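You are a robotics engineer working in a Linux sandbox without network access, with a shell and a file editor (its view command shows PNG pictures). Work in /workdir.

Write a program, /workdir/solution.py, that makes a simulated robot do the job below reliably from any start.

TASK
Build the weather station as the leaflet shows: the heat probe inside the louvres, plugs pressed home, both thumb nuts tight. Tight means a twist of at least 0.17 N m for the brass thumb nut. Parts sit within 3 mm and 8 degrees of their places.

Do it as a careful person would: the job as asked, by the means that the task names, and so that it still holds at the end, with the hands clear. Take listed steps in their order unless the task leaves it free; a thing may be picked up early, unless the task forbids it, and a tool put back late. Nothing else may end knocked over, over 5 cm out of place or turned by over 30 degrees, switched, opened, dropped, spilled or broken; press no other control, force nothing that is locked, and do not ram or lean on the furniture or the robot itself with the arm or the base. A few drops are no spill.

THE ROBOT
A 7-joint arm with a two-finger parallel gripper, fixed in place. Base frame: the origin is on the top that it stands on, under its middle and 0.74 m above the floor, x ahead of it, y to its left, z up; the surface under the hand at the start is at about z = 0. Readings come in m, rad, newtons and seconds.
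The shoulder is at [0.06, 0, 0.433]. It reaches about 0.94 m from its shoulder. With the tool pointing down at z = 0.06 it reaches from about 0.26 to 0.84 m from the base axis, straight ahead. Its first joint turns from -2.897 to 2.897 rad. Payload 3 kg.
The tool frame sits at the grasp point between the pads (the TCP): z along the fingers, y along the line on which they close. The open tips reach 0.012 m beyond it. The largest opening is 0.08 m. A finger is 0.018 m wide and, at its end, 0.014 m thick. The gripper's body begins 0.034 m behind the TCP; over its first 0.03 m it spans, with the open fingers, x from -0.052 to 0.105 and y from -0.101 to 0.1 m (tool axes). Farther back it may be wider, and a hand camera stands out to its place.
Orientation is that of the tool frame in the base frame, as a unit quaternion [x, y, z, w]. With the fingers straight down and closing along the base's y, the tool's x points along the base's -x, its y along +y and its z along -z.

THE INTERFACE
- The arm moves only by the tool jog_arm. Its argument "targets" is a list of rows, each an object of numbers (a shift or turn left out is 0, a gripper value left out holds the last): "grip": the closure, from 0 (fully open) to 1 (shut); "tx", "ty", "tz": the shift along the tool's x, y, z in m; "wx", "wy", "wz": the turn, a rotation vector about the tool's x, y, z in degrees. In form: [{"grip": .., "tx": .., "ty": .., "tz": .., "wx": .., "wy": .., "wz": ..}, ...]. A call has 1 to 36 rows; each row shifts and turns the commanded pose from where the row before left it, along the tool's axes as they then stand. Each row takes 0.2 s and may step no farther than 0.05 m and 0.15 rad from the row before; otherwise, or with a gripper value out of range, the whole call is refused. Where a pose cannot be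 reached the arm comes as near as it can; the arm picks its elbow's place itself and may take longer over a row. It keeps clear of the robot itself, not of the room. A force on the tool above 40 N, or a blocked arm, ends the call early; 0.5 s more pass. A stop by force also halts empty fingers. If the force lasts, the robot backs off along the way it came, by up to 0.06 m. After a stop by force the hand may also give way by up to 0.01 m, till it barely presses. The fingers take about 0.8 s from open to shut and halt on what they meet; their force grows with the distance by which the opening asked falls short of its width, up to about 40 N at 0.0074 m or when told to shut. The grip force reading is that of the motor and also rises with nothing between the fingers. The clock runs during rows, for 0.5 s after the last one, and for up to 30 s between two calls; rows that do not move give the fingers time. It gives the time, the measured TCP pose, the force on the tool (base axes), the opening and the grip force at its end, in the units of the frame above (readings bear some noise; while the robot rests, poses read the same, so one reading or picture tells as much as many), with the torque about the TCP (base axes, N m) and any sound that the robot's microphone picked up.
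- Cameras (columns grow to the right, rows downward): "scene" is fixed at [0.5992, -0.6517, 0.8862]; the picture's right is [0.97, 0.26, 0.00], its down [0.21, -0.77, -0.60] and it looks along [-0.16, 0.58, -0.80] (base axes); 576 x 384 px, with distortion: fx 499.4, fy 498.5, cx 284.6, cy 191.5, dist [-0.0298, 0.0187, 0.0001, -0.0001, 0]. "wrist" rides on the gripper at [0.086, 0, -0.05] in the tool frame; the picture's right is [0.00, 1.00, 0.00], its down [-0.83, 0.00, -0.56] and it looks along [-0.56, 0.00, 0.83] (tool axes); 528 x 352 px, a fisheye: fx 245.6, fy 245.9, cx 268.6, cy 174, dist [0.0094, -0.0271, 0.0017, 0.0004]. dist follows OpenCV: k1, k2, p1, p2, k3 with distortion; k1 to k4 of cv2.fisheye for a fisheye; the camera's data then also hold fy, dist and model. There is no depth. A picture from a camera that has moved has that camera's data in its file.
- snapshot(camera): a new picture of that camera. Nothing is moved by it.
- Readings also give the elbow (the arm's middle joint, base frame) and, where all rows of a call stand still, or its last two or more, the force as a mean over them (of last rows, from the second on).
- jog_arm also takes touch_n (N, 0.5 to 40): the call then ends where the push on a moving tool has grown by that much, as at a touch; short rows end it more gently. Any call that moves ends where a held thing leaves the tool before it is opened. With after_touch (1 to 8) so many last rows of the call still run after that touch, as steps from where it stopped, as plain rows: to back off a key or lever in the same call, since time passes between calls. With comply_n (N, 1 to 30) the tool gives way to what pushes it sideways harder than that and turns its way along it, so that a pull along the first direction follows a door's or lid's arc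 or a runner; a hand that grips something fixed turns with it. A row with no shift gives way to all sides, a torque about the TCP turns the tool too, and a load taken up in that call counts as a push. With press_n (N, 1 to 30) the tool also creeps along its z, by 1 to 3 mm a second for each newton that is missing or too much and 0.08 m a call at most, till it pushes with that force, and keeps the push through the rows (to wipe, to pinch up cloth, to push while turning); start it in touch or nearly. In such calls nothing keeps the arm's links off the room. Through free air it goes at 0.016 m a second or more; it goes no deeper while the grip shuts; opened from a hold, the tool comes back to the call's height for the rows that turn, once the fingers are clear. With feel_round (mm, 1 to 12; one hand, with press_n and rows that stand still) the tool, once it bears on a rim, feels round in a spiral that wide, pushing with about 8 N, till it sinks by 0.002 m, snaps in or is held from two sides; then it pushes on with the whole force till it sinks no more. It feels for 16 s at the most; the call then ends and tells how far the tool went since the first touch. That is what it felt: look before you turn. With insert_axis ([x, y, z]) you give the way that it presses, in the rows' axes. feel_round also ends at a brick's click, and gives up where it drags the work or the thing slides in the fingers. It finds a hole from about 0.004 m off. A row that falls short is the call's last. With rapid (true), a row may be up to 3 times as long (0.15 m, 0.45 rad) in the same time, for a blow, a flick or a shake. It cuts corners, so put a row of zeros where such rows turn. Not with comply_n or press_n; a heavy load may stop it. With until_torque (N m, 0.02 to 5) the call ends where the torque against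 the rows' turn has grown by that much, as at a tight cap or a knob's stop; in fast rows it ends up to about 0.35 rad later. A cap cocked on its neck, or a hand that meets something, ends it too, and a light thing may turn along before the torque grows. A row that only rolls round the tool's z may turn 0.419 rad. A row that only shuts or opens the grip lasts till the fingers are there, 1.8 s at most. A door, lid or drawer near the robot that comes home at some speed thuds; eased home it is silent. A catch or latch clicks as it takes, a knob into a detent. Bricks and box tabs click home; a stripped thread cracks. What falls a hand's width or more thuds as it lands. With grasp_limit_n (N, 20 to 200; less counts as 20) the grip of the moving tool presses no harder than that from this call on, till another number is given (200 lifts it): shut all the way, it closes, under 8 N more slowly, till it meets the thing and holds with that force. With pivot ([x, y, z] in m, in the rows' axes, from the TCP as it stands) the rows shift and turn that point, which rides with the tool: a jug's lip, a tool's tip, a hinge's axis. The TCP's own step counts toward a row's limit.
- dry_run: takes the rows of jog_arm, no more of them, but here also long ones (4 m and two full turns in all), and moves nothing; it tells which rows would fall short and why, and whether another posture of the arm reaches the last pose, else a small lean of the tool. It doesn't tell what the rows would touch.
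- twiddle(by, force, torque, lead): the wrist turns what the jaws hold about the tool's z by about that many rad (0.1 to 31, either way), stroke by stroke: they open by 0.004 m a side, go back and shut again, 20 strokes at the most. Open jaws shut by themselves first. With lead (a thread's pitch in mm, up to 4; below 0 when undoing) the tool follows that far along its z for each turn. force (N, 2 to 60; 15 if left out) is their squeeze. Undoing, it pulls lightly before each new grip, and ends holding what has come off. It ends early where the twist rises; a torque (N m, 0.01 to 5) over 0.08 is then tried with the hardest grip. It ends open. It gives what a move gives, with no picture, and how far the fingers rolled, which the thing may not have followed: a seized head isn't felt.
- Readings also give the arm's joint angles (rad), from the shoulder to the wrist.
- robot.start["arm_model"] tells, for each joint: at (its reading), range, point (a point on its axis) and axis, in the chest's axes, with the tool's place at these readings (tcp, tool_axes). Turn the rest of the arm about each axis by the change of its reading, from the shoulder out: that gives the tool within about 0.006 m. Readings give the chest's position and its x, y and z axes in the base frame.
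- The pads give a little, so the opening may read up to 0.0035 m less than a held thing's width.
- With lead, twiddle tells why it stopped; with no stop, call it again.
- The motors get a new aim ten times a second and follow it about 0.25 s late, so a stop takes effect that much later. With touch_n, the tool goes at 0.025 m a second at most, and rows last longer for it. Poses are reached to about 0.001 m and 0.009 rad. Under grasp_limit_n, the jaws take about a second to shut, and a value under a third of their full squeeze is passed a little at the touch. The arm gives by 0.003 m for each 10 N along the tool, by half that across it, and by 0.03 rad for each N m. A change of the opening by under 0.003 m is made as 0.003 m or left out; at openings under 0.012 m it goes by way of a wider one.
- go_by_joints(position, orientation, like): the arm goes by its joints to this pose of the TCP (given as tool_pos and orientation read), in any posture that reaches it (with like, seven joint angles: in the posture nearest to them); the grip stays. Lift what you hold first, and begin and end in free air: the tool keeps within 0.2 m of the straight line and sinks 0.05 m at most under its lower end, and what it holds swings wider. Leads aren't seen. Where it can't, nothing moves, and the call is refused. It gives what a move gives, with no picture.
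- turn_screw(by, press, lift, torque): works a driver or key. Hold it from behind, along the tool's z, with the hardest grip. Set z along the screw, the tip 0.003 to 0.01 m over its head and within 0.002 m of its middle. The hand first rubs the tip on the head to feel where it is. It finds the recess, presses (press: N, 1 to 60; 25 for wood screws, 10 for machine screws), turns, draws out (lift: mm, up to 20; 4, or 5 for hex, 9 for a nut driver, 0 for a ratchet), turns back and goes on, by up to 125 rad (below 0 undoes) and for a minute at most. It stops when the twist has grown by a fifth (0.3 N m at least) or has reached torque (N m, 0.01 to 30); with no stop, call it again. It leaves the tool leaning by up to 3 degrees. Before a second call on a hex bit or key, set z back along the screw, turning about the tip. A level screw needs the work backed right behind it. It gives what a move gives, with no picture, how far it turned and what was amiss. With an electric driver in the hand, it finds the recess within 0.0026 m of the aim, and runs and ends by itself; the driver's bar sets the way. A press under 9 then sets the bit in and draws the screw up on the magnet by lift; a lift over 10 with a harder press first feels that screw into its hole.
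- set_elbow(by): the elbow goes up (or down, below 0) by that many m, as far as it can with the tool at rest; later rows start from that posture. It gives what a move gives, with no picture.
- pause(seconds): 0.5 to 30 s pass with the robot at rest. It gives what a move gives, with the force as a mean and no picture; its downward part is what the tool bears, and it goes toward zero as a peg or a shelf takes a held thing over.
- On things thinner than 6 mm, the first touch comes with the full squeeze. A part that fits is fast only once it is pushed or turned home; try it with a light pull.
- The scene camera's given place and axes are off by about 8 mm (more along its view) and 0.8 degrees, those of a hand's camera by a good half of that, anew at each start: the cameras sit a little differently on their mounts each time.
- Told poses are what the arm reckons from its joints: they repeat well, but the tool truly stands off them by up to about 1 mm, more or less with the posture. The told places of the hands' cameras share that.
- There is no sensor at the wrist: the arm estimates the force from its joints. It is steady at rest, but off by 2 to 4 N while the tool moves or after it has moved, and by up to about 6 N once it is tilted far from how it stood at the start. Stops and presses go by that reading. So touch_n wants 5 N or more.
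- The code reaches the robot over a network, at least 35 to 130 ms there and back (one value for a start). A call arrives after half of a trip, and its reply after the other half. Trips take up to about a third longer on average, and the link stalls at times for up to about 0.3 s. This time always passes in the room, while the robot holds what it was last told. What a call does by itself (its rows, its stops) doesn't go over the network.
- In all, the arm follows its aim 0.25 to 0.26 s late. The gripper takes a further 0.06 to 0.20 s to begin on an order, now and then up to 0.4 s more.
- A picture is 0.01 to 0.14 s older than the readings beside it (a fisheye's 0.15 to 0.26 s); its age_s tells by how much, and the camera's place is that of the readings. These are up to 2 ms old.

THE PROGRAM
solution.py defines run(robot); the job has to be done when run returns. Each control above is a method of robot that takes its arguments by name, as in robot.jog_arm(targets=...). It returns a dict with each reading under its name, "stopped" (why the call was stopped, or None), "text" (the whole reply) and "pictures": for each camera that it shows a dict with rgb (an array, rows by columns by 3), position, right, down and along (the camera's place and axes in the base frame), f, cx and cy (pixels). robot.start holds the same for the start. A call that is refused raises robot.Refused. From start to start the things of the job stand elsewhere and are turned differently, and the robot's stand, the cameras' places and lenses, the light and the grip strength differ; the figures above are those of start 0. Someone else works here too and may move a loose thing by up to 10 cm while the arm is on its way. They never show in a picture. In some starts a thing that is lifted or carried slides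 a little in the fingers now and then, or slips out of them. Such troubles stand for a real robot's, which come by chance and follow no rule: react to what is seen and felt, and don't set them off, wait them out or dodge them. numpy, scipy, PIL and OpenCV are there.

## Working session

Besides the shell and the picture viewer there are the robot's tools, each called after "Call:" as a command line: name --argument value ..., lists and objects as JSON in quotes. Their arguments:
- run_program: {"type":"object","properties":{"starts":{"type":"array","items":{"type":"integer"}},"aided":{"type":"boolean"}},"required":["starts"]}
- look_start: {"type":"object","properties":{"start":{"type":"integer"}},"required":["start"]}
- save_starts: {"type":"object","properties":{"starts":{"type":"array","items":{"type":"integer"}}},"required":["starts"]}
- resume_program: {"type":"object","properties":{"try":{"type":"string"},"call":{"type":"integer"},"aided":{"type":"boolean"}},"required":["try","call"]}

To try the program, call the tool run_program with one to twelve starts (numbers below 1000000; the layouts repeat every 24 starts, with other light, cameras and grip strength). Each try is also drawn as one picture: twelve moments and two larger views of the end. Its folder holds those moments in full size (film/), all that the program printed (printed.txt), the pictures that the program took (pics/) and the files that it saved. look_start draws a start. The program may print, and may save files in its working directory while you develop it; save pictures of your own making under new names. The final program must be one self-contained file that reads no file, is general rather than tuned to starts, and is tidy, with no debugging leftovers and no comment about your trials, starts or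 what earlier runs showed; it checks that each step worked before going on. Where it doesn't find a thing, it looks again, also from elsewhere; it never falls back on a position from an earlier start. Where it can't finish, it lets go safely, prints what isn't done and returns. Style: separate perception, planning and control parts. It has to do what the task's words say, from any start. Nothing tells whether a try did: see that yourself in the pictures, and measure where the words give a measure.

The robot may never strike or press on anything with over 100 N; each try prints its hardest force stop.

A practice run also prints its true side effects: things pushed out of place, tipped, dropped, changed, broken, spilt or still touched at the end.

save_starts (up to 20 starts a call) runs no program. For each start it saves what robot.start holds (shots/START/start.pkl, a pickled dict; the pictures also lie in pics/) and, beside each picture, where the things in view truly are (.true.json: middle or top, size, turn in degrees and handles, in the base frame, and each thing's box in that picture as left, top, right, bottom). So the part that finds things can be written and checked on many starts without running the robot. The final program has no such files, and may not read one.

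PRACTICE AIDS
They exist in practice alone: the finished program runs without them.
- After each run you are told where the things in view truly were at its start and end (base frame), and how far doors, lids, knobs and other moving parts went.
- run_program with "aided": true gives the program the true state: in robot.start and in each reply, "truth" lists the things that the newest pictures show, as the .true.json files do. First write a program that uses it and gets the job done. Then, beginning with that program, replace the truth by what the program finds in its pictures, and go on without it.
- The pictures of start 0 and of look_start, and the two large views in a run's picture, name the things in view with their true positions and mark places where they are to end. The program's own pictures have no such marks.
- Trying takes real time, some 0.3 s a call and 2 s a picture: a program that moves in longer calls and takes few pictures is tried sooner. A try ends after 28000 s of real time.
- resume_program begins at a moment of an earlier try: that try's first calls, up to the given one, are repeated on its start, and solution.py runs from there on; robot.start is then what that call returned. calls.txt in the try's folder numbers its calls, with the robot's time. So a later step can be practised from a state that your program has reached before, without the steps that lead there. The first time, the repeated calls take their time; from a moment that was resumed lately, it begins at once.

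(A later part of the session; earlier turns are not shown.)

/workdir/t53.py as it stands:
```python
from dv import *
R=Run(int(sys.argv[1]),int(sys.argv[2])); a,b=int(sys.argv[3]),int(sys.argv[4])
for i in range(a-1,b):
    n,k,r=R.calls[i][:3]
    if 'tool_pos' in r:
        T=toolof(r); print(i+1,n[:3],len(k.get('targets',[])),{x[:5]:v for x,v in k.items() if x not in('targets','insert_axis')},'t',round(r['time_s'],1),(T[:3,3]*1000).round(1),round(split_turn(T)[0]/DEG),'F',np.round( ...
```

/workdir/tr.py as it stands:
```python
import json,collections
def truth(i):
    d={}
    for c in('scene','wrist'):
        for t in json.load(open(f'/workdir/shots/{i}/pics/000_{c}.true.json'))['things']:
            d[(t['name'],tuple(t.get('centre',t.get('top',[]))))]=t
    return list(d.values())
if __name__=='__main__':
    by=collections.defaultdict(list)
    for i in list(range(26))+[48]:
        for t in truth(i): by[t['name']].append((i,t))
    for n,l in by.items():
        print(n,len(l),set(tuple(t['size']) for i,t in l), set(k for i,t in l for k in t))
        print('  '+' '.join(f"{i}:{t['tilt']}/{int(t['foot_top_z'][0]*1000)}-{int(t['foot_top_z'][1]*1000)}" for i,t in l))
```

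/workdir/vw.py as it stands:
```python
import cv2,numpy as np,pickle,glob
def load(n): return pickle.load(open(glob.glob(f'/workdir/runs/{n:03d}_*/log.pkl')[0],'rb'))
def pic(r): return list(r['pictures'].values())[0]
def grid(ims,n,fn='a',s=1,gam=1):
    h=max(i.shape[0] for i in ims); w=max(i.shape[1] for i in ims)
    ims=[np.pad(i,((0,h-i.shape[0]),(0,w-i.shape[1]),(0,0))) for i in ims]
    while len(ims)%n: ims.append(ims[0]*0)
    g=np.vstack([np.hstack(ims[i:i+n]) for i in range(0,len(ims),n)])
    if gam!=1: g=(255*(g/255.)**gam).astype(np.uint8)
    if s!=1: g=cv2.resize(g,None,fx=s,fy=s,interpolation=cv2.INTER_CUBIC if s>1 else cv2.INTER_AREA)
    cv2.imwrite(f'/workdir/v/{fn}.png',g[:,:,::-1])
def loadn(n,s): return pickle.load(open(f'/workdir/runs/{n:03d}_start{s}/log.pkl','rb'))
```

```bash
cd /workdir && cat src/s4*.py
```

```text
# ======================================================================================
# Planning
# ======================================================================================

DOWN = np.diag([-1.0, 1, -1, 1])
PAD_MIDDLE, FINGERTIP = 2.5 * MM, 12 * MM
FAR = 20 * MM
RELEASE = 7 * MM
SLIDE_COST = 1 / (40 * MM)


class Setback(Exception):
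    """A step has not worked; the job may try it again."""


def lean_of(tool):
    return np.pi - tilt_of(tool)


def split_turn(tool):
    """The tool's heading if it pointed straight down, and the least turn that leans it from there."""
    lean = turn_onto(-Z, tool[:3, 2])
    return heading_of(inverse(lean) @ tool @ DOWN), rotvec_of(lean)


def even_steps(poses, length, angle):
    """The way through the poses, without the first one, in steps no longer than these."""
    steps = []
    for a, b in zip(poses, poses[1:]):
        count = int(max(norm(b[:3, 3] - a[:3, 3]) / length, angle_between(a, b) / angle)) + 1
        steps += [blend(a, b, (k + 1) / count) for k in range(count)]
    return steps


class Kinematics:
    """The arm's chain of joints, used to foresee whether and how comfortably poses are reached."""

    def __init__(self, start):
        model, chest = start["arm_model"], np.array(start["chest position"])
        self.zero, self.limits = np.array(model["at"]), np.array(model["range"]).T
        self.points, self.axes = np.array(model["point"]) + chest, unit(model["axis"])
        self.tool = shift(model["tcp"] + chest)
        self.tool[:3, :3] = Rotation.from_matrix(np.transpose(model["tool_axes"])).as_matrix()
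        self.shoulder = self.points[0]
        self.twists = np.zeros((7, 4, 4))
        self.twists[:, :3, :3] = np.cross(np.eye(3), self.axes[:, None])
        self.twists[:, :3, 3] = np.cross(self.points, self.axes)

    def forward(self, joints):
        """For rows of joint angles: the tool's pose, and a point on each joint's axis and its direction."""
        angles = (joints - self.zero)[..., None, None]
        links = np.eye(4) + np.sin(angles) * self.twists + (1 - np.cos(angles)) * (self.twists @ self.twists)
        for joint in range(1, 7):
            links[:, joint] = links[:, joint - 1] @ links[:, joint]
        turned_points, axes = (np.einsum("njab,jb->nja", links[..., :3, :3], rows) for rows in (self.points, self.axes))
        return links[:, 6] @ self.tool, turned_points + links[..., :3, 3], axes

    def solve(self, tools, joints, rounds):
        """Moves rows of joint angles the shortest way to the poses; gives them and how far they fall short."""
        low, high = np.clip(joints, *(self.limits[0] + [[0], [0.06]])), np.clip(joints, *(self.limits[1] - [[0.06], [0]]))
        for _ in range(rounds):
            poses, points, axes = self.forward(joints)
            turns = Rotation.from_matrix(tools[:, :3, :3] @ poses[:, :3, :3].transpose(0, 2, 1)).as_rotvec()
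            errors = np.hstack([tools[:, :3, 3] - poses[:, :3, 3], 0.3 * turns])
            if norm(errors).max() < 0.3 * MM:
                break
            rates = np.concatenate([np.cross(axes, poses[:, None, :3, 3] - points), 0.3 * axes], 2)
            steps = (rates @ np.linalg.solve(rates.transpose(0, 2, 1) @ rates + 5e-4 * np.eye(6), errors[..., None]))[..., 0]
            steps *= 0.3 / np.maximum(np.abs(steps).max(1, keepdims=True), 0.3)
            joints = np.clip(joints + steps, low, high)
        return joints, norm(errors)

    def bearing(self, point):
        return np.arctan2(point[1] - self.shoulder[1], point[0] - self.shoulder[0])

    def distance(self, point):
        return norm(point[:2] - self.shoulder[:2])

    def roll(self, tool, joints=None):
        """How far the wrist is wound in this pose: with these joint angles, or else within the last joint's range."""
        about = self.limits[:, 6].mean() if joints is None else joints[6] + joints[4] * np.cos(joints[5])
        return about + wrap(self.bearing(tool[:3, 3]) - split_turn(tool)[0] - about)

    def postures(self, tools):
        """The natural joint angles for these poses, and how far they fall short."""
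        seeds = [[self.bearing(tool[:3, 3]), 0.4, 0, 2.2, 0, 0.6, self.roll(tool)] for tool in tools]
        return self.solve(np.array(tools), np.clip(seeds, *(self.limits + [[0.06], [-0.06]])), 50)

    def is_cramped(self, joints):
        """Whether a joint is near its end, or the wrist has folded over."""
        return np.abs(joints - self.limits).min() < 0.2 or (abs(joints[4]) > 1.2 and joints[5] < 0.2)

    def strains(self, tools, room):
        """For each pose how awkward it is to reach; infinite if it is out of reach."""
        joints, short = self.postures(tools)
        margins = np.minimum(joints - self.limits[0], self.limits[1] - joints)
        stretch = np.exp((0.55 - joints[:, 3]) / 0.15)
        strain = 2 * (np.exp(-margins / 0.14).sum(1) + stretch) + 0.1 * (joints[:, 2] ** 2 + joints[:, 4] ** 2)
        return np.where((short < MM) & self.forearm_clear(joints, room), strain + 0.02 * joints[:, 6] ** 2, np.inf)

    def forearm_clear(self, joints, room):
        points = self.forward(joints)[1]
        beads = points[:, 5, None] + np.linspace(0, 1, 7)[:, None] * (points[:, 3] - points[:, 5])[:, None]
        return np.minimum(room.tree.query(beads, distance_upper_bound=0.1)[0], beads[..., 2]).min(1) > 0.085

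    def follow(self, tools, joints, room):
        """The posture in which the arm ends if it passes through these poses from this posture, or None if it cannot."""
        postures = [joints[None]]
        for tool in tools:
            joints, short = self.solve(tool[None], postures[-1], 25)
            if short[0] > MM:
                return None
            postures.append(joints)
        return joints[0] if self.forearm_clear(np.vstack(postures)[len(postures) // 4:], room).all() else None


class Room:
    """The things that the hand and its load have to keep clear of."""

    def __init__(self, mat, things):
        self.mat = mat
        self.points = np.vstack([apply(thing.pose, thing.shape.cloud) for thing in things])
        self.tree = cKDTree(self.points)
        self.columns = np.float32(self.points.T.copy())

    def gaps(self, shape, pose):
        """How far each solid of a shape in this pose is from the things and the ground, up to FAR."""
        def within(columns, corners):
            low, high = np.float32(corners.min(0) - FAR), np.float32(corners.max(0) + FAR)
            for axis in (2, 1, 0):
                columns = columns.compress((columns[axis] > low[axis]) & (columns[axis] < high[axis]), 1)
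            return columns

        back, on_mat = np.float32(inverse(pose)), inverse(self.mat.pose) @ pose
        near = within(back[:3, :3] @ self.columns + back[:3, 3:], shape.corners)
        most = min(WALL_Y - apply(on_mat, shape.corners)[:, 1].max(), FAR)
        return np.array([min(solid.distance(within(near, solid.corners).T).min(initial=most) if near.size else most,
                             heights_over_ground(apply(on_mat, solid.corners), 3 * MM).min())
                         for solid in shape.solids])

    def clearance(self, tool, gap, held=None):
        least = self.gaps(hand_shape(round(gap / MM)), tool).min()
        return min(least, self.gaps(held.shape, tool @ held.pose).min()) if held else least

    def lets_through(self, tools, gap, held, margin):
        return all(self.clearance(tool, gap, held) > margin for tool in even_steps(tools, 15 * MM, 0.15))

    def crowding(self, tool, gap, way, margin=0.8 * MM):
        """What it costs to bring the hand to this pose from that way; infinite if it cannot keep the margin."""
        hand, gaps = hand_shape(round(gap / MM)), FAR
        for back in (0, 10, 25, 50):
            gaps = np.minimum(gaps, self.gaps(hand, shift(way * back * MM) @ tool))
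            if gaps.min() < margin:
                return np.inf
        return 1.5 * np.exp(-gaps[:6].min() / (2 * MM)) + 3 * np.exp(-gaps[6:].min() / (4 * MM))

    def shortfall(self, tool, gap, height):
        """How far over this pose the hand has to halt when it comes down from that height."""
        while height > 0:
            free = self.clearance(shift(Z * height) @ tool, gap) - 3.5 * MM
            if free < 0.7 * MM:
                break
            height -= free
        return max(height, 0)

    def free_spots(self, kinematics):
        """Places on the mat and in front of it, the roomiest and handiest first."""
        spots = apply(self.mat.pose, [(x, y, MAT_TOP * (y > -0.2)) for x in np.arange(-0.27, 0.28, 0.03)
                                      for y in (-0.29, -0.26, -0.23, -0.1, -0.07, -0.04, 0, 0.04, 0.08)])
        space = cKDTree(self.points[:, :2]).query(spots[:, :2])[0]
        return spots[np.argsort(0.3 * np.abs(norm(spots[:, :2] - kinematics.shoulder[:2]) - 0.48) - np.minimum(space, 0.13))]


@dataclass(frozen=True, eq=False)
class Grasp:
    """The tool's pose in a part's frame, and the part's width between the pads.  In a rough grasp the part may swivel."""
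    tool: np.ndarray
    width: float
    cost: float
    rough: bool = False


@dataclass(frozen=True, eq=False)
class Take:
    """A way to take a part, how far the fingers open for it, and the seat that it is bound for, if any.

    If the hand comes askew, the part tips into line with the pads as they shut.
    """
    part: Thing
    grasp: Grasp
    opening: float
    cost: float
    skew: float = 0.0
    seat: Seat = None

    @property
    def tool(self):
        return self.part.pose @ self.grasp.tool @ turn(X * self.skew)


def fit_in_hand(kind, tool, width):
    """What it costs that a part held in this way comes close to the hand; infinite if it meets more than the pads."""
    cloud = apply(inverse(tool), kind.shape.cloud)
    gaps = np.min([[solid.distance(cloud).min() for solid in hand_shape(width + spare).solids[:10]] for spare in (1.4, 12)], 0)
    return np.exp(-gaps[2:].min() / (3 * MM)) if gaps[:2].min() > 0.3 * MM and gaps[2:].min() > 2 * MM else np.inf


@lru_cache(maxsize=None)
def grasps_of(kind):
    """All proper ways to hold a part.  From the side it may also be held by the fingertips, as it must be when it lies."""
    grasps, fits = [], {}
    for pinch in kind.pinches:
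        for heading, flip, pitch in itertools.product(pinch.headings, (-90, 90), pinch.pitches):
            for back in (0, 3.5, 7) if abs(pitch) > 40 else (0,):
                tool = (shift(np.array(pinch.point) * MM) @ turn(X * pinch.slope * DEG) @ turn(Z * (heading + flip) * DEG)
                        @ turn(Y * pitch * DEG) @ DOWN @ shift(0, 0, -PAD_MIDDLE - back * MM))
                alike = pinch, pitch, back, (heading + flip) % (360 if any(pinch.point[:2]) else 360 // kind.symmetry)
                if alike not in fits:
                    fits[alike] = fit_in_hand(kind, tool, pinch.width)
                grasps.append(Grasp(tool, pinch.width * MM, pinch.cost + back / 10 + fits[alike]))
    return [grasp for grasp in grasps if grasp.cost < np.inf]


def rough_grasps(part):
    """Ways to pinch a part anyhow, just to get it out of a cramped spot."""
    grasps, offsets = [], (0, -30, 30) if part.shape.radius > 50 * MM else (0,)
    for offset, heading, roll, pitch, back in itertools.product(offsets, range(0, 360, 20), (-20, 0, 20), (-20, 0, 20, 40), (6, 10)):
        tool = (inverse(part.pose) @ shift(apply(part.pose, part.kind.middle + X * offset * MM))
                @ turn(Z * (heading_of(part.pose) + heading * DEG)) @ turn(X * roll * DEG) @ turn(Y * pitch * DEG)
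                @ DOWN @ shift(0, 0, -back * MM))
        x, y, z = apply(inverse(tool), part.shape.cloud).T
        between = y[(np.abs(x) < 10 * MM) & (z < FINGERTIP + MM)]
        low, high = between.min(initial=0), between.max(initial=0)
        tool, width = tool @ shift(0, (low + high) / 2, 0), int((high - low) / MM) + 1
        if 5 < width < 68:
            grasps.append(Grasp(tool, width * MM, width / 8 + back / 8 + fit_in_hand(part.kind, tool, width), True))
    return [grasp for grasp in grasps if grasp.cost < np.inf]


def centred(held, grasp):
    """Where a part comes to lie between the pads when they shut."""
    axis, pinch = held.pose[:3, :3] @ grasp.tool[:3, 1], apply(held.pose @ grasp.tool, Z * PAD_MIDDLE)
    return held.at(shift(pinch * [1, 0, 1]) @ turn_onto(axis, Y) @ shift(-pinch) @ held.pose)


def lean_cost(tool):
    """A leaning tool is worse than an upright one, above all with the camera on its low side."""
    return 0.3 * (lean_of(tool) / (30 * DEG)) ** 2 + 2.5 * min(tool[2, 0], 0) ** 2


def pose_costs(pairs, rate, room, kinematics):
    """For pairs of a tool pose and a gap: their rating plus the arm's effort.  Equal pairs are worked out once."""
    keys = [np.int32(np.round(np.r_[tool.ravel(), gap] * 2000 + 0.123)).tobytes() for tool, gap in pairs]
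    unique = {key: pair for key, pair in zip(keys, pairs) if lean_of(pair[0]) < 92 * DEG}
    costs = {key: rate(*pair) for key, pair in unique.items()}
    free = [key for key in unique if costs[key] < np.inf]
    for key, strain in zip(free, kinematics.strains([unique[key][0] for key in free], room) if free else ()):
        costs[key] += strain + lean_cost(unique[key][0])
    return np.array([costs.get(key, np.inf) for key in keys])


def plan_takes(part, room, kinematics, rough=False):
    """The ways in which the part can be taken where it lies; askew only if there are hardly any others."""
    grasps, takes = rough_grasps(part) if rough else grasps_of(part.kind), []
    for spare, extra, skews in ((12, 0, (0,)), (6, 0.4, (0,)), (14, 2, (-14, -7, 7, 14))):
        if any(skews) and (rough or len(takes) > 3):
            break
        ways = [Take(part, grasp, grasp.width + spare * MM, grasp.cost + extra + abs(skew) / 14, skew * DEG)
                for grasp in grasps for skew in skews]
        costs = pose_costs([(way.tool, way.opening) for way in ways],
                           lambda tool, gap: room.crowding(tool, gap, -tool[:3, 2]), room, kinematics)
        takes += [replace(way, cost=way.cost + cost) for way, cost in zip(ways, costs) if cost < np.inf]
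    return takes


def seating_costs(seat, pairs, room, kinematics, margin=0.8 * MM):
    """For pairs of a tool pose and a gap, what it costs to let a part go there.  Louvres may slide down the rods."""
    def rate(tool, gap):
        if seat.kind is not LOUVRE:
            return room.crowding(tool, gap, Z, margin)
        height = room.shortfall(tool, gap, (seat.entry + 25) * MM)
        return height * SLIDE_COST if height < (seat.entry - 22) * MM - 4 * margin else np.inf

    return pose_costs(pairs, rate, room, kinematics)


def plan_transfers(takes, seat, goals, room, kinematics):
    """Those takes after which the part can be brought into one of the goal poses, with the cost of that added."""
    pairs = [(goal @ take.grasp.tool, take.grasp.width + RELEASE) for take in takes for goal in goals]
    costs = seating_costs(seat, pairs, room, kinematics).reshape(-1, len(goals)).min(1)
    return [replace(take, cost=take.cost + cost, seat=seat) for take, cost in zip(takes, costs) if cost < np.inf]


def least_transfer_cost(seat, goals, room, kinematics):
    """What a transfer to this seat would cost if the part stood upright in a handy place."""
    takes = [Take(None, grasp, 0, grasp.cost + lean_cost(grasp.tool)) for grasp in grasps_of(seat.kind)]
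    return min((take.cost for take in plan_transfers(takes, seat, goals, room, kinematics)), default=0)


def layings(held, gap):
    """Costs and tool poses for letting a held part go over the origin: low, and so that it comes to lie well upright."""
    options, (starts, finals) = [], held.kind.topples
    for pitch in range(-40, 91, 10):
        tool = turn(Y * pitch * DEG) @ DOWN
        part = held.at(tool @ held.pose)
        foot = apply(part.pose, part.shape.corners)[:, 2].min()
        fall = max(foot + 4 * MM - apply(tool, hand_shape(round(gap / MM)).corners)[:, 2].min(), 1.5 * MM)
        ends = finals[starts @ part.pose[2, :3] > np.cos(12 * DEG)]
        tilt, swing = np.arccos(ends[:, 2]).mean(), np.arccos(0.999 * ends @ part.pose[2, :3]).mean()
        cost = (4 * tilt + swing) / (30 * DEG) + fall / (5 * MM) + lean_cost(tool)
        options.append((cost, shift(*-part.centre[:2], fall - foot) @ tool))
    return options


def plan_tumbles(takes):
    """The takes, with the cost of laying the part down well added."""
    def least_cost(take):
        return min(cost for cost, _ in layings(take.part.at(inverse(take.grasp.tool)), take.grasp.width + RELEASE))

    return [replace(take, cost=take.cost + least_cost(take)) for take in takes]


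def plan_set_downs(held, gap, room, kinematics):
    """Tool poses for laying the held part on a free spot, best first.  Should it topple, its top is to be within reach."""
    def at_top(tool):
        part = held.at(tool @ held.pose)
        return shift(part.centre + Z * 15 * MM) @ turn(Z * np.arctan2(*part.pose[1::-1, 2])) @ turn(Y * 30 * DEG) @ DOWN

    def costs_of(tools):
        return pose_costs([(tool, gap) for tool in tools], lambda tool, gap: room.crowding(tool, gap, Z), room, kinematics)

    options = [(cost, turn(Z * heading * DEG) @ tool) for cost, tool in layings(held, gap) for heading in range(0, 360, 30)]
    for spot in room.free_spots(kinematics)[:30:3]:
        tools = [shift(spot) @ tool for _, tool in options]
        costs = [cost for cost, _ in options] + costs_of(tools) + np.minimum(costs_of(map(at_top, tools)), 3)
        yield from (tools[k] for k in np.argsort(costs)[:4] if costs[k] < np.inf)


def plan_presses(part, room, kinematics):
    """Tool poses in which the shut fingers bear on the top of a part that stands in its socket, best first."""
    heights = np.arange(0, 0.1, 0.5 * MM)
    top = heights[part.shape.distance(heights[:, None] * Z) < 0].max()
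    tools = [part.pose @ shift(Z * top) @ turn(Z * heading * DEG) @ turn(Y * pitch * DEG) @ DOWN @ shift(-Z * FINGERTIP)
             for heading in range(0, 360, 30) for pitch in (-12, 0, 12, 25)]
    costs = pose_costs([(tool, 0) for tool in tools], lambda tool, gap: room.crowding(tool, gap, Z), room, kinematics)
    return [tools[k] for k in np.argsort(costs) if costs[k] < np.inf]


def plan_way_out(tool, gap, held, room):
    """The direction in which the hand best gets clear: straight up, or else back along itself."""
    def space(way):
        return sum(min(room.clearance(shift(way * back * MM) @ tool, gap, held), 2 * MM) for back in range(4, 45, 8))

    ways = [Z, unit(Z - tool[:3, 2]), -tool[:3, 2]]
    return ways[np.argmax([space(way) for way in ways] - np.array([0, 3, 4]) * MM)]


def plan_route(start, end, joints, gaps, held, room, kinematics):
    """Poses that lead from start to end with hand and load in the clear, or None.

    From the first of these poses on, the fingers may go from the first gap to the second.
    """
    def clear(poses, margin, gap=max(gaps)):
        return room.lets_through(poses, gap, held, margin)

    def reachable(poses):
        return kinematics.follow(even_steps(poses, 50 * MM, 0.25), joints, room) is not None

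    def raised(tool, height, slant):
        distance = kinematics.distance(tool[:3, 3])
        rise = max(height - tool[2, 3], 0)
        outward = np.clip(np.clip(distance, 0.22 + 0.08 * slant, 0.8 - 0.08 * slant) - distance, -slant * rise, slant * rise)
        return shift(turn(Z * kinematics.bearing(tool[:3, 3]))[:3, :3] @ [outward, 0, rise]) @ tool

    def swing(a, b):
        ends = [np.r_[kinematics.bearing(tool[:3, 3]), kinematics.distance(tool[:3, 3]), tool[2, 3],
                      kinematics.roll(tool, posture), split_turn(tool)[1]] for tool, posture in ((a, joints), (b, None))]
        return [shift(kinematics.shoulder * [1, 1, 0] + [distance * np.cos(bearing), distance * np.sin(bearing), z])
                @ turn(lean) @ turn(Z * (bearing - roll)) @ DOWN for bearing, distance, z, roll, *lean
                in np.linspace(*ends, 2 + int(np.abs(ends[1] - ends[0])[[0, 3]] @ [3, 1]))]

    margins = [min(room.clearance(pose, gap, held) - MM, 12 * MM) for pose, gap in zip((start, end), gaps)]
    if margins[1] < 0:
        return None
    if norm(end[:3, 3] - start[:3, 3]) < 0.12 and angle_between(start, end) < 0.7:
        if clear([start, end], max(min(margins), 0)) and reachable([start, end]):
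            return [start, end]
    for slants, height in itertools.product(((1, 1), (2, 1), (1, 2), (2, 2)), np.arange(0.09, 0.42, 0.025)):
        up, over = raised(start, height, slants[0]), raised(end, height, slants[1])
        if clear([start, up], min(margins[0], 3 * MM), gaps[0]) and clear([over, end], min(margins[1], 3 * MM), gaps[1]):
            way = swing(up, over)
            if clear(way, 15 * MM) and reachable([start] + way + [end]):
                return way + [end]
    return None


def plan_escapes(start, joints, gap, held, room, kinematics):
    """Easy poses, each with its natural posture, to which the joints can turn evenly with hand and load in the clear."""
    for swing, height, distance, roll in itertools.product((0, 0.5, -0.5), (0.3, 0.4), (0.42, 0.32, 0.55), (1, 0)):
        over = shift(kinematics.shoulder * [1, 1, 0]) @ turn(Z * (kinematics.bearing(start[:3, 3]) + swing))
        end = over @ shift(distance, 0, height) @ turn(-Z * roll * kinematics.roll(start)) @ DOWN
        postures = np.linspace(joints, kinematics.postures([end])[0][0], 16)
        if not kinematics.is_cramped(postures[-1]) and kinematics.forearm_clear(postures[4:], room).all():
            if room.lets_through(list(kinematics.forward(postures)[0]), gap, held, 15 * MM):
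                yield end, postures[-1]


def viewpoint(camera, target, heading, dip, distance):
    """The tool pose from which the camera looks at the target along this heading, so steeply down."""
    along = np.array([np.cos(heading) * np.cos(dip), np.sin(heading) * np.cos(dip), -np.sin(dip)])
    right = np.array([-np.sin(heading), np.cos(heading), 0])
    eye = shift(target - along * distance)
    eye[:3, :3] = np.c_[right, np.cross(along, right), along]
    return eye @ inverse(camera.mount)


def plan_views(camera, target, swing, dip, distance, room, kinematics):
    """Free and reachable tool poses near the wanted view, best first.  The swing counts from the arm's bearing."""
    changes = np.array(list(itertools.product((0, -25, 25), (0, -12, 12, -24, 24, 36), (0, 0.04, 0.09, 0.16))))
    tools = [viewpoint(camera, target, kinematics.bearing(target) + (swing + more_swing) * DEG,
                       (dip + more_dip) * DEG, distance + more) for more_swing, more_dip, more in changes]
    costs = kinematics.strains(tools, room) + np.abs(changes) @ [0.012, 0.015, 8]
    return (tools[k] for k in np.argsort(costs) if costs[k] < np.inf and room.clearance(tools[k], 0.08) > 18 * MM)
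```

```bash
cd /workdir && awk '$1>=905 && $1<=1070' runs/023_start162/log.txt | cut -c1-220
```

```text
905 2149s take cost 0.76 w 8 open 20 lean 20 pitch 20 at [0. 0. 52.]
905 2149s seen 0.91 0.48 [0.7 0.2 0. -0.1 0. -0.] 
908 2154s seen 0.92 0.51 [-0. 0.1 -0.2 0.1 0.1 0.] 
912 2158s shut 7.20
914 2161s held [0.32 0.22 0.2 0.04 0.13 0.09] [0. -0.2 0. -0.2 0.2 -0.1]
914 2161s escape [0.46 -0.2 0.1] [-0.19 0.57 -0.24 2.25 0.25 0.7 -0.12]
916 2165s UNFOLDED [0.44 -0.18 0.3] [-0.45 -0.16 -0.01 2.63 0. 0.67 0.07]
920 2171s held [0.26 0.22 0.17 0.19 0.01 0.09] [0.2 0.1 0.2 0.1 0.6 0.]
920 2171s base 0.67 [-0.8 -0.2 -0.6 0. -0.3 -0.]
922 2174s held [0.24 0.15 0.1 0.04 -0.05 0.03] [0. -0.2 0. 0.7 0. 0.2]
922 2174s base 0.71 [0. 0. 0.1 -0.1 0. 0.1]
926 2180s poke [0.05 -0.09 11.21] 0.30
926 2180s poke [0.05 -0.09 11.21] 0.30
929 2183s held [0.24 0.14 -0.04 -0.1 -0.05 -0.09] [0.1 -0.1 0.1 0.4 0.1 0.1]
929 2183s base 0.72 [0.3 -0.2 -0.2 0. -0.1 -0.]
933 2188s stopped stopped in row 4: the force on the tool passed its limit at 41 N (the readi
933 2188s poke [2.09 2.7 20.93] 0.32
933 2188s poke [2.09 2.7 20.93] 0.32
936 2190s held [0.24 0.14 0.11 -0.17 -0.04 -0.08] [-0. -0. 0. 0.6 -0.1 0.2]
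936 2190s base 0.74 [0.2 0.2 -0.1 0. 0.1 0.]
940 2196s poke [-0.57 0.01 11.51] 0.31
940 2196s poke [-0.57 0.01 11.51] 0.31
943 2198s held [0.23 0.07 -0.09 -0.08 -0.1 -0.06] [0.1 -0.2 0.1 0.8 0. 0.3]
943 2198s base 0.73 [-0.1 -0.1 0.3 -0.1 -0.1 0.]
947 2204s poke [0.46 -0.65 12.07] 0.06
947 2204s poke [0.46 -0.65 12.07] 0.06
950 2206s held [0.23 0.18 -0.02 -0.2 -0.03 0.03] [0.1 -0. 0.1 0.3 0.1 0.1]
950 2206s base 0.74 [-0.1 0. 0. -0.1 0. -0.1]
954 2212s poke [-0.1 -0.03 11.19] 0.22
954 2212s feel
956 2229s held [0.27 0.17 0.11 -0.06 -0.06 0.03] [0.1 -0.2 0.1 -0. 0.1 -0.]
956 2229s base 0.72 [-0. 0.1 -0.3 0.1 -0.1 0.1]
956 2229s poke [-0.4 0.44 10.19] 0.19
959 2232s held [0.24 0.16 -0.03 -0.07 -0. -0.05] [0. 0. 0. 0.1 0. 0.]
959 2232s base 0.74 [0.2 -0.4 0.2 0. 0. -0.]
963 2238s poke [-0.19 0.11 10.2] 0.24
963 2238s feel
965 2255s held [0.26 0.19 0.09 0.09 0.02 -0.01] [-0.1 -0. -0.1 0.2 -0.1 0.1]
965 2255s base 0.73 [-0.2 -0.2 -0.4 -0. -0.1 -0.1]
965 2255s poke [0.77 1.09 9.57] 0.39
968 2259s held [0.21 0.14 -0.1 0.03 0.01 0.] [-0.1 -0.2 -0.1 0.2 0. 0.1]
968 2259s base 0.73 [-0.1 0.4 0.4 -0. 0.1 -0.]
972 2264s poke [0.72 1.04 9.66] 0.29
972 2264s feel
974 2281s held [0.26 0.22 0.08 0.07 0.07 -0.17] [0.1 -0.2 0.1 1. 0.1 0.4]
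974 2281s base 0.75 [-0.4 0.1 -0.2 -0.1 -0.1 0.]
974 2281s poke [-4.09 -0.03 8.42] 0.82
977 2284s held [0.26 0.17 0.05 0.04 0.04 -0.08] [0. 0.3 0.1 -0.3 0. -0.1]
977 2284s base 0.39 [0.6 -0.5 -1.4 0.1 -0.1 -0.1]
981 2290s poke [-0.5 -0.42 13.44] 0.13
981 2290s feel
983 2307s held [0.16 0.13 -0.03 -1.53 -0.12 -0.2] [-0. 0.1 -0.1 -0.1 0.3 -0.]
983 2307s base 0.22 [0.2 0.5 1.8 0.1 0.4 0.3]
983 2307s base 6 0.66 [-2.2 4. 1.3 0. 0.3 2.2]
983 2307s poke [6.48 -15.04 5.73] 1.61
986 2312s held [0.18 0.09 -0.11 -0.1 -0.02 -0.03] [-0.1 -0.1 -0.1 -0.1 -0.5 -0.]
986 2312s base 0.75 [-0.2 0. 0.4 -0. -0. 0.1]
990 2317s poke [2.01 -0.23 10.43] 0.26
990 2317s feel
992 2335s held [0.15 0.01 -0.02 -0.02 -0. -0.08] [0.1 -0.2 0.1 0.5 0.2 0.2]
992 2335s base 0.75 [-0.3 -0.1 -0.3 -0.1 -0.2 0.2]
992 2335s poke [3.1 1.67 4.33] 1.85
993 2337s poke [3.08 1.58 4.53] 1.75
994 2338s  s 4.4/1
995 2339s  s 4.3/5
996 2340s  s 4.3/8
997 2342s  s 4.2/10
998 2343s  s 4.2/13
999 2344s  s 4.1/15
1000 2345s  s 4.1/18
1001 2346s  s 4.1/23
1002 2347s  s 4.0/27
1003 2348s  s 3.9/29
1004 2350s  s 3.9/32
1012 2368s SETBACK it did not sit right
1012 2368s plan 88
1016 2384s take cost 0.79 w 8 open 20 lean 20 pitch 20 at [0. 0. 52.]
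1016 2384s seen 0.24 0.26 [-4.6 7. -0.3 0.2 0.4 0.] 
1022 2394s search stub aerial [0.52 -0.05 0.] 0.26 0.72 [0.51 -0.04 0.03] 
1028 2410s search stub aerial [0.51 -0.04 0.03] 0.17 0.91 [0.51 -0.04 0.03] 
1028 2410s SETBACK it was not where it had been
1034 2425s base 8 0.57 [-0. 0.5 1.4 0.2 0.4 -0.1]
1034 2425s plan 2
1039 2463s take cost 20.24 w 18 open 30 lean 19 pitch 108 at [-7. -2. 36.]
1039 2463s seen 0.83 0.48 [-1.4 0. -0.1 2.9 -0.7 0.] 
1042 2468s seen 0.74 0.38 [0.5 -0. -0.6 -2.6 11.9 0.] 
1046 2472s shut 11.80
1051 2487s set down 98.55 32.81 20.00
1059 2502s search stub aerial [0.41 -0.34 0.] 0.26 1.19 [0.39 -0.36 0.01] 
1065 2517s search stub aerial [0.39 -0.36 0.01] 0.17 1.21 [0.39 -0.36 0.01] 
1065 2517s SETBACK it lay awkwardly
1065 2517s plan 108
1069 2534s take cost 6.20 w 8 open 20 lean 43 pitch -50 at [-5. 0. 56.]
1069 2534s seen 1.27 0.79 [0.7 0.2 0.9 -0.1 -0.1 0.] 
```

```bash
cd /workdir && awk '$1>=1065 && $1<=1130' runs/023_start162/log.txt | cut -c1-220; python t53.py 23 162 918 945 | cut -c1-230; cat sv.py; sed -n 1,80p dv.py
```

```text
1065 2517s search stub aerial [0.39 -0.36 0.01] 0.17 1.21 [0.39 -0.36 0.01] 
1065 2517s SETBACK it lay awkwardly
1065 2517s plan 108
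1069 2534s take cost 6.20 w 8 open 20 lean 43 pitch -50 at [-5. 0. 56.]
1069 2534s seen 1.27 0.79 [0.7 0.2 0.9 -0.1 -0.1 0.] 
1073 2540s seen 1.26 0.74 [0.5 -0.1 -0.4 -0. -0.2 -0.] 
1077 2545s shut 6.80
1079 2547s held [0.8 0.78 0.76 0.76 0.75 0.75] [0.3 -0. 0.1 -0. -0.7 0.]
1083 2558s held [0.65 0.63 0.6 0.6 0.56 0.6] [0.1 0.1 -0.1 0.1 -0.5 -0.1]
1083 2558s base 0.60 [-1.2 -0.6 -0.9 -0.1 -0.1 -0.2]
1085 2561s held [0.51 0.49 0.39 0.39 0.32 0.31] [0.1 -0. -0. 0. -0.1 -0.]
1085 2561s base 0.59 [-0.1 0. -0. -0.1 -0. 0.1]
1089 2568s poke [-0.42 0.08 6.1] 0.36
1089 2568s poke [-0.42 0.08 6.1] 0.36
1090 2570s poke [-0.41 0.5 1.62] 0.46
1091 2571s  s 1.3/-0
1092 2572s  s 1.2/3
1093 2573s  s 1.0/7
1094 2574s  s 0.9/10
1095 2575s  ~ ['heard: snap']
1095 2575s  s 0.4/11
1099 2581s ===== 15 cross arm real 5243 cpu 499
1099 2581s plan 22
1103 2592s take cost 0.53 w 14 open 26 lean 10 pitch 10 at [0. 0. 39.]
1103 2592s seen 0.97 0.63 [0.5 0.4 0. 0.3 -0.3 -0.1] 
1106 2597s seen 0.95 0.67 [0.1 0. -0.1 0.1 0.2 -0.] 
1110 2602s shut 13.50
1112 2604s held [0.68 0.69 0.67 0.67 0.66 0.67] [-0.6 0. 1.2 -0.3 0.4 0.]
1116 2610s held [0.63 0.62 0.56 0.56 0.27 0.59] [-0.1 -0. 0.1 0.1 0.1 -0.]
1116 2610s base 0.60 [1. 0.5 0. 0.3 0.2 -0.1]
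1116 2610s host 0.60 [0.2 -0.1 -0.3 -0.2 -0.3 0.3]
1118 2613s held [0.66 0.64 0.6 0.6 0.31 0.59] [0. 0. 0.1 0. 0.1 0.]
1118 2613s base 0.62 [0.1 0. 0. -0.1 0. 0.1]
1118 2613s host 0.64 [0. -0.1 -0.3 -0.1 -0.4 0.2]
1122 2620s poke [0.17 0.07 7.75] 0.29
1122 2620s poke [0.17 0.07 7.75] 0.29
1123 2623s poke [0.09 0.14 0.45] 0.38
1124 2624s  s 0.3/0
1125 2625s  s 0.1/3
1126 2626s  s 0.0/7
1127 2628s  s 0.0/11
1128 2629s  s -0.1/14
1129 2630s  s -0.1/17
1130 2631s  ~ ['heard: snap']
1130 2631s  s -1.1/19
919 jog 9 {} t 2171.0 [519.7 -59.2 128. ] -45 F [ 2.  2. -1.] gap 7.2  
921 jog 7 {} t 2174.0 [518.  -57.6  94.7] -44 F [ 3.  1. -2.] gap 7.2  
923 jog 2 {} t 2176.2 [519.  -58.2  90.7] -44 F [ 2.  1. -1.] gap 7.2  
924 jog 2 {} t 2177.1 [517.9 -58.4  87.2] -44 F [ 2.  2. -2.] gap 7.2  
925 jog 2 {} t 2178.1 [518.6 -58.7  84.4] -44 F [ 0.  2. -2.] gap 7.2  
926 jog 10 {'touch': 7.0} t 2180.0 [518.7 -58.4  82.3] -44 F [ 0.  1. -0.] gap 7.2  row 7: the force on the tool changed by as much a 
927 jog 3 {} t 2181.2 [518.4 -58.3  92.1] -44 F [ 0.  2. -1.] gap 7.2  
928 jog 4 {} t 2182.6 [518.6 -58.4  94. ] -44 F [ 1.  0. -3.] gap 7.2  
930 jog 2 {} t 2184.3 [519.9 -59.2  92. ] -44 F [ 2. -0.  1.] gap 7.2  
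931 jog 3 {} t 2185.5 [520.4 -58.9  91.7] -44 F [ 0.  1. 14.] gap 7.2  
932 jog 3 {} t 2186.7 [521.4 -58.7  91.7] -44 F [-4.  4. 31.] gap 7.2  
933 jog 17 {'touch': 7.0} t 2188.0 [521.8 -58.8  91.9] -44 F [ 2.  1. -3.] gap 7.4  row 4: the force on the tool passed its limit at  
934 jog 3 {} t 2189.2 [521.5 -58.5 101. ] -44 F [ 3. -0. -3.] gap 7.2  
935 jog 4 {} t 2190.5 [518.9 -59.1  93.6] -44 F [ 1.  1. -3.] gap 7.2  
937 jog 2 {} t 2192.2 [518.4 -57.7  91.6] -44 F [ 3. -1. -2.] gap 7.2  
938 jog 2 {} t 2193.2 [518.  -57.9  86.9] -44 F [ 3. -2. -2.] gap 7.2  
939 jog 2 {} t 2194.2 [518.7 -58.1  85.1] -44 F [ 4. -2. -2.] gap 7.2  
940 jog 11 {'touch': 7.0} t 2195.9 [518.6 -57.9  82.3] -44 F [ 3. -1. -0.] gap 7.2  row 6: the force on the tool changed by as much a 
941 jog 3 {} t 2197.1 [518.3 -57.6  91.5] -44 F [ 1.  2. -4.] gap 7.2  
942 jog 4 {} t 2198.4 [518.5 -58.6  93.9] -44 F [ 1.  1. -2.] gap 7.2  
944 jog 2 {} t 2200.3 [517.6 -59.5  91.9] -44 F [ 3.  0. -2.] gap 7.2  
945 jog 2 {} t 2201.3 [518.4 -59.   86.3] -44 F [ 2.  1. -2.] gap 7.2  
"""sv.py RUN START a b [size cols]: overlays of 'show' marks"""
from dv import *
R=Run(int(sys.argv[1]),int(sys.argv[2])); a,b=int(sys.argv[3]),int(sys.argv[4]); size=int(sys.argv[5]) if len(sys.argv)>5 else 300; ims=[]
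for m in R.shows:
    if a<=m[1]<=b and (len(sys.argv)<8 or m[2] in sys.argv[7:]):
        t,P,O,H=R.shown(m)
        for p,e in zip(P,m[4]):
            if t: ims.append(label(overlay(p,[t],O,size,pad=25),f'{m[1]} {m[2]} p{e[0]}'))
print(len(ims)); grid(ims[:24],int(sys.argv[6]) if len(sys.argv)>6 else 4,s=1,gam=1)
import os; os.environ['OPENBLAS_NUM_THREADS']='1'
import glob,time,pickle,sys
for f in sorted(glob.glob('/workdir/src/s[0-9]*.py')): exec(compile(open(f).read(),f,'exec'))
from vw import load,loadn,pic,grid
import tr
np.set_printoptions(suppress=True,linewidth=170,precision=3)
NAMES={'purple cell pack':CELL,'screen louvre':LOUVRE,'screen roof':ROOF,'cup wheel':CUP_WHEEL,'wind vane':VANE,'heat probe':PROBE,'smoke sniffer':SNIFFER,'logger board':LOGGER,'radio module':RADIO,'brass thumb nut':NUT,'cross arm':CROSS_ARM,'stub aerial':AERIAL,'solar panel':SOLAR}
def toolof(r):
    T=shift(r['tool_pos']); T[:3,:3]=Rotation.from_quat(r['orientation']).as_matrix(); return T
def tframe(T):
    hp=[t for t in T if t['name']=='heat probe'][0]
    return shift(hp['centre'][0],hp['centre'][1],0)@turn(Z*hp['yaw']*DEG)
def alltruth(L):
    d={}
    for r in L:
        for t in r.get('truth',[]): d[(t['name'],tuple(t.get('centre',[])))]=t
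    return list(d.values())
def tthing(t):
    k=NAMES[t['name']]; P=turn(Z*t['yaw']*DEG); return Thing(k,placed(P,t['centre']-apply(P,k.shape.centre)))
def overlay(p,things,others=(),size=360,pad=12,whole=False,gam=0.7):
    if whole: s=size; M=np.array([[s,0,(s-1)/2],[0,s,(s-1)/2]],float); sz=tuple(np.int32(p.camera.size*s))
    else:
        al=np.clip(np.vstack([p.pixels(apply(t.pose,t.shape.corners)) for t in things[:1]]),0,p.camera.size)
        c=(al.min(0)+al.max(0))/2; s=-size/((al.max(0)-al.min(0)).max()+2*pad); M=np.array([[s,0,size/2-s*c[0]],[0,s,size/2-s*c[1]]]); sz=(size,size)
    im=cv2.warpAffine(p.rgb,M,sz,flags=cv2.INTER_CUBIC); im=(255*(im/255.)**gam).astype(np.uint8)
    for i,t in enumerate(things):
        uv=p.pixels(apply(t.pose,Sight(t,p,[o for o in list(things)+list(others) if o is not t]).marks[0]))
        for q in uv*s+M[:,2]: cv2.circle(im,(int(q[0]*8),int(q[1]*8)),5,(0,255,255) if i==0 or whole else (255,0,255),-1,cv2.LINE_AA,3)
    return im
def label(im,t,y=12): cv2.putText(im,t,(2,y),0,0.42,(255,0,0),1,cv2.LINE_AA); return im
def survey10(s):
    L=loadn(10,s); cam=Camera(pic(L[0]),toolof(L[0]['last'])); c=pickle.load(open('/workdir/cal10.pkl','rb'))[s]
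    cam.mount,cam.gains=c[:2]; P=[Picture(cam,pic(r),0.08) for r in L]; T=alltruth(L); F=tframe(T)
    mat=Thing(MAT,F@shift(-0.15,0.115,0))
    for p in P: p.mat=mat
    return P,mat,Thing(BASE,c[3][0][1]),T
def ortho(P,T,ra,rb,z,s=2,st=20,a=X,b=Y,n=Z,power=6):
    u,v=np.meshgrid(np.arange(*ra,1/s),np.arange(*rb,1/s)); W=apply(T,(u[...,None]*a+v[...,None]*b+z*n)*MM); acc=0; ws=1e-9
    for p in P:
        q=p.pixels(W); w=(sample(p.usable,q)*(0.25/norm(W-p.pose[:3,3]))**power)[...,None]; acc=acc+w*sample(p.rgb,q,cv2.INTER_CUBIC); ws=ws+w
    im=(255*(acc/ws/255.)**0.7).astype(np.uint8); g=im.copy()
    for x in range(ra[0],ra[1],st): cv2.line(g,(int((x-ra[0])*s),0),(int((x-ra[0])*s),3000),(255,0,0))
    for x in range(rb[0],rb[1],st): cv2.line(g,(0,int((x-rb[0])*s)),(3000,int((x-rb[0])*s)),(255,0,0))
    im=cv2.addWeighted(im,.8,g,.2,0)
    for x in range(ra[0],ra[1],st): cv2.putText(im,str(x),(int((x-ra[0])*s),12),0,0.36,(255,255,0))
    for x in range(rb[0],rb[1],st): cv2.putText(im,str(x),(0,int((x-rb[0])*s)),0,0.36,(255,255,0))
    return im

def against(t,T):
    c=[u for u in T if NAMES.get(u['name']) is t.kind]
    if not c: return 'no truth'
    u=min(c,key=lambda u:norm(t.centre-u['centre'])); z=apply(t.pose,t.shape.corners)[:,2]
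    return f"d={((t.centre-u['centre'])*1000).round(1)} yaw {wrap(heading_of(t.pose)/DEG-u['yaw'],360/t.kind.symmetry):.1f} tilt {tilt_of(t.pose)/DEG:.1f}/{u['tilt']} foot {(z.min()-u['foot_top_z'][0])*1000:.1f}"
ORDER=[ROOF]+[LOUVRE]*5+[CELL,LOGGER,SOLAR,PROBE,VANE,NUT,NUT,CROSS_ARM,CUP_WHEEL,AERIAL,SNIFFER,RADIO]

OPT={}
exec(compile(open('/workdir/devtail.py').read(),'devtail.py','exec'))
class Run:
    def __init__(s,n,st):
        s.dir=glob.glob(f'/workdir/runs/{n:03d}_*start{st}')[0]; R=pickle.load(open(s.dir+'/rec.pkl','rb')); s.start,s.calls,s.marks=R['start'],R['calls'],R['marks']
        s.cam=Camera(s.start['pictures']['wrist'],toolof(s.start)); s.states=[m for m in s.marks if m[0]=='state']; s.shows=[m for m in s.marks if m[0]=='show']; s.mat=None
        s.shots=[i+1 for i,c in enumerate(s.calls) if c[0]=='snapshot']
        if s.states: S=s.states[0][2]; s.cam.mount,s.cam.gains,s.cam.told_mount,s.mat=S['mount'],S['gains'],S['told'],unpk(S['mat'])
    def rgb(s,n): return cv2.imread(sorted([f for f in glob.glob(s.dir+'/pics/*.png') if '/000_' not in f],key=lambda f:int(f.split('/')[-1].split('_')[0]))[-len(s.shots):][s.shots.index(n)])[:,:,::-1].copy()
    def reading(s,n): return next((c[2] for c in s.calls[:n][::-1] if 'tool_pos' in c[2]),s.start)
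    def pic(s,n): return Picture(s.cam,dict(s.calls[n-1][2]['pictures']['wrist'],rgb=s.rgb(n),n=n),toolof(s.reading(n)),s.reading(n)['finger_gap'],s.mat)
    def truth(s,n): return s.calls[n-1][2].get('truth',[])
    def state(s,n): return [m for m in s.states if m[1]<=n][-1][2]
    def shown(s,m):
        P=[]
        for n,tool,gap,load in m[4]:
            p=s.pic(n)
            if np.allclose(tool,np.eye(4)): p=p.in_hand()
            p.load=[unpk(l) for l in load]; P.append(p)
        return unpk(m[3]),P,[unpk(o) for o in m[5]],unpk(m[6])
    def sheet(s,a,b,cols=3,sc=0.7): grid([label(s.rgb(n),str(n)) for n in s.shots if a<=n<=b],cols,s=sc,gam=0.8)
def bench_of(R,n):
    st=R.state(n); b=Bench(unpk(st['mat'])); b.loose=[unpk(t) for t in st['loose']]; b.built={SEATS[i]:t for i,t in st['built'].items()}; b.base=unpk(st['base']); return b
```

```bash
cd /workdir && grep -n "AERIAL\|SEATS\|Seat(" src/s2*.py; grep -n "def measure_held" -A32 src/s3*.py
```

```text
250:AERIAL = Kind("stub aerial", Shape([plug_pin("brass", 5, 11), turned("black", (11, 12.6), (32, 12.6), (37.4, 8)),
271:               in ((PROBE, ROUND_HOLDERS), (AERIAL, ROUND_HOLDERS), (SOLAR, SQUARE_HOLDERS), (CROSS_ARM, SQUARE_HOLDERS))}
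295:SEATS = ([Seat(SNIFFER, BASE, (0, -43, 8), 10), Seat(PROBE, BASE, (0, 0, 9), 10), Seat(LOGGER, BASE, (80, -20, 10), 8),
296:          Seat(CELL, BASE, (122, -24, 8), 7, False), Seat(RADIO, LOGGER, (0, 0, 17.1), 6.5)]
297:         + [Seat(LOUVRE, BASE, (0, 0, z), ROD_TIP - z, False) for z in range(20, 95, 15)]
298:         + [Seat(ROOF, BASE, (0, 0, 95), ROD_TIP - 95, False)]
299:         + [Seat(NUT, BASE, (x, 0, 110), ROD_TIP - 110, False) for x in (-ROD_X, ROD_X)]
300:         + [Seat(SOLAR, BASE, (122, 36, 9), 13), Seat(AERIAL, BASE, (76, 40, 9), 11), Seat(CROSS_ARM, ROOF, (0, 0, 16), 13),
301:            Seat(VANE, CROSS_ARM, (46, 0, 46.5), 12, False, 180), Seat(CUP_WHEEL, CROSS_ARM, (-46, 0, 46.5), 12, False)])
304:PARKINGS = [Seat(kind, HOLDERS, tuple(holder[:3, 3] / MM), 9 if kind.is_round else 11.6, False, heading)
631:def measure_held(held, pictures, gap):
632-    """How well the held part shows and where it is in the tool's frame.
633-
634-    It most likely sits firm.  Else it has rather slid down or up than swivelled or slid in any other way.
635-    """
636-    def rated(seen, oddness):
637-        score, moved = likeness(seen, last, fingers)[0], (seen.pose @ inverse(held.pose))[:3, 3] * [1, 0, 1] / MM
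638-        score = min(score, 1.6 * score - 0.36) if oddness > 0.02 else score
639-        oddness += 0.004 * abs(moved @ up) + 0.015 * max(norm(np.cross(moved, up)) - 1, 0) + (moved @ ray / 18) ** 2
640-        return score - oddness - 0.2 * angle_between(seen.pose, held.pose), seen
641-
642-    up, ray = pictures[-1].tool[2, :3], unit(pictures[-1].camera.mount[:3, 3])
643-    pictures, fingers = [picture.in_hand() for picture in pictures], [Thing(fingers_at(round(gap / MM + 1)), np.eye(4))]
644-    last, to_part = pictures[-1:], np.kron(np.eye(2), held.pose[:3, :3].T)
645-    firm = to_part @ doubt((0.25, 0.7, 0.2), (0.5, 0.5, 1.2))
646-    sunk = climb(held, last, np.c_[firm, to_part @ np.r_[4 * MM * up, 0 * X]], fingers, rounds=3)
647-    finds = [rated(fit(held, pictures, firm, fingers, (6, 4, 3, 2, 2)), 0), rated(fit(sunk, last, firm, fingers, (3, 2, 2)), 0.02)]
648-    for swivel, slide in ((0, 2.5), (0, 6), (-25, 1.5), (25, 1.5)):
649-        slid = climb(held.at(turn(Y * swivel * DEG) @ held.pose), last, to_part @ doubt((slide, 0.5, slide), (1, 8, 1)),
650-                     fingers, rounds=6, tries=400)
651-        finds.append(rated(fit(slid, last, to_part @ doubt(1, (1, 4, 1.5)), fingers, (3, 2, 2)), 0.05))
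652-    score, seen = max(finds, key=lambda entry: entry[0])
653-    log("held", np.array([find[0] for find in finds]), mmdeg(held, seen, np.eye(4))); show("held", seen, pictures[-1:], fingers[:0])  #DEV
654-    return score, held.at(seen.twin_near(held.pose))
655-
656-
657-def measure_host(host, pictures, others):
658-    """The exact pose of a thing that bears a seat, which may be some mm from where it is thought to be."""
659-    slid = climb(host, pictures, doubt((3, 3, 0.5), (0.01, 0.01, 1)), others, rounds=5, tries=400)
660-    finds = [fit(guess, pictures, doubt(1, 0.7), others) for guess in (host, slid)]
661-    return finds[np.argmax([likeness(seen, pictures, others)[0] for seen in finds] - np.array([0, 0.04]))]
662-
663-
```

```bash
cd /workdir && python sv.py 23 162 904 945 330 4 && echo ok
```

```text
19
ok
```

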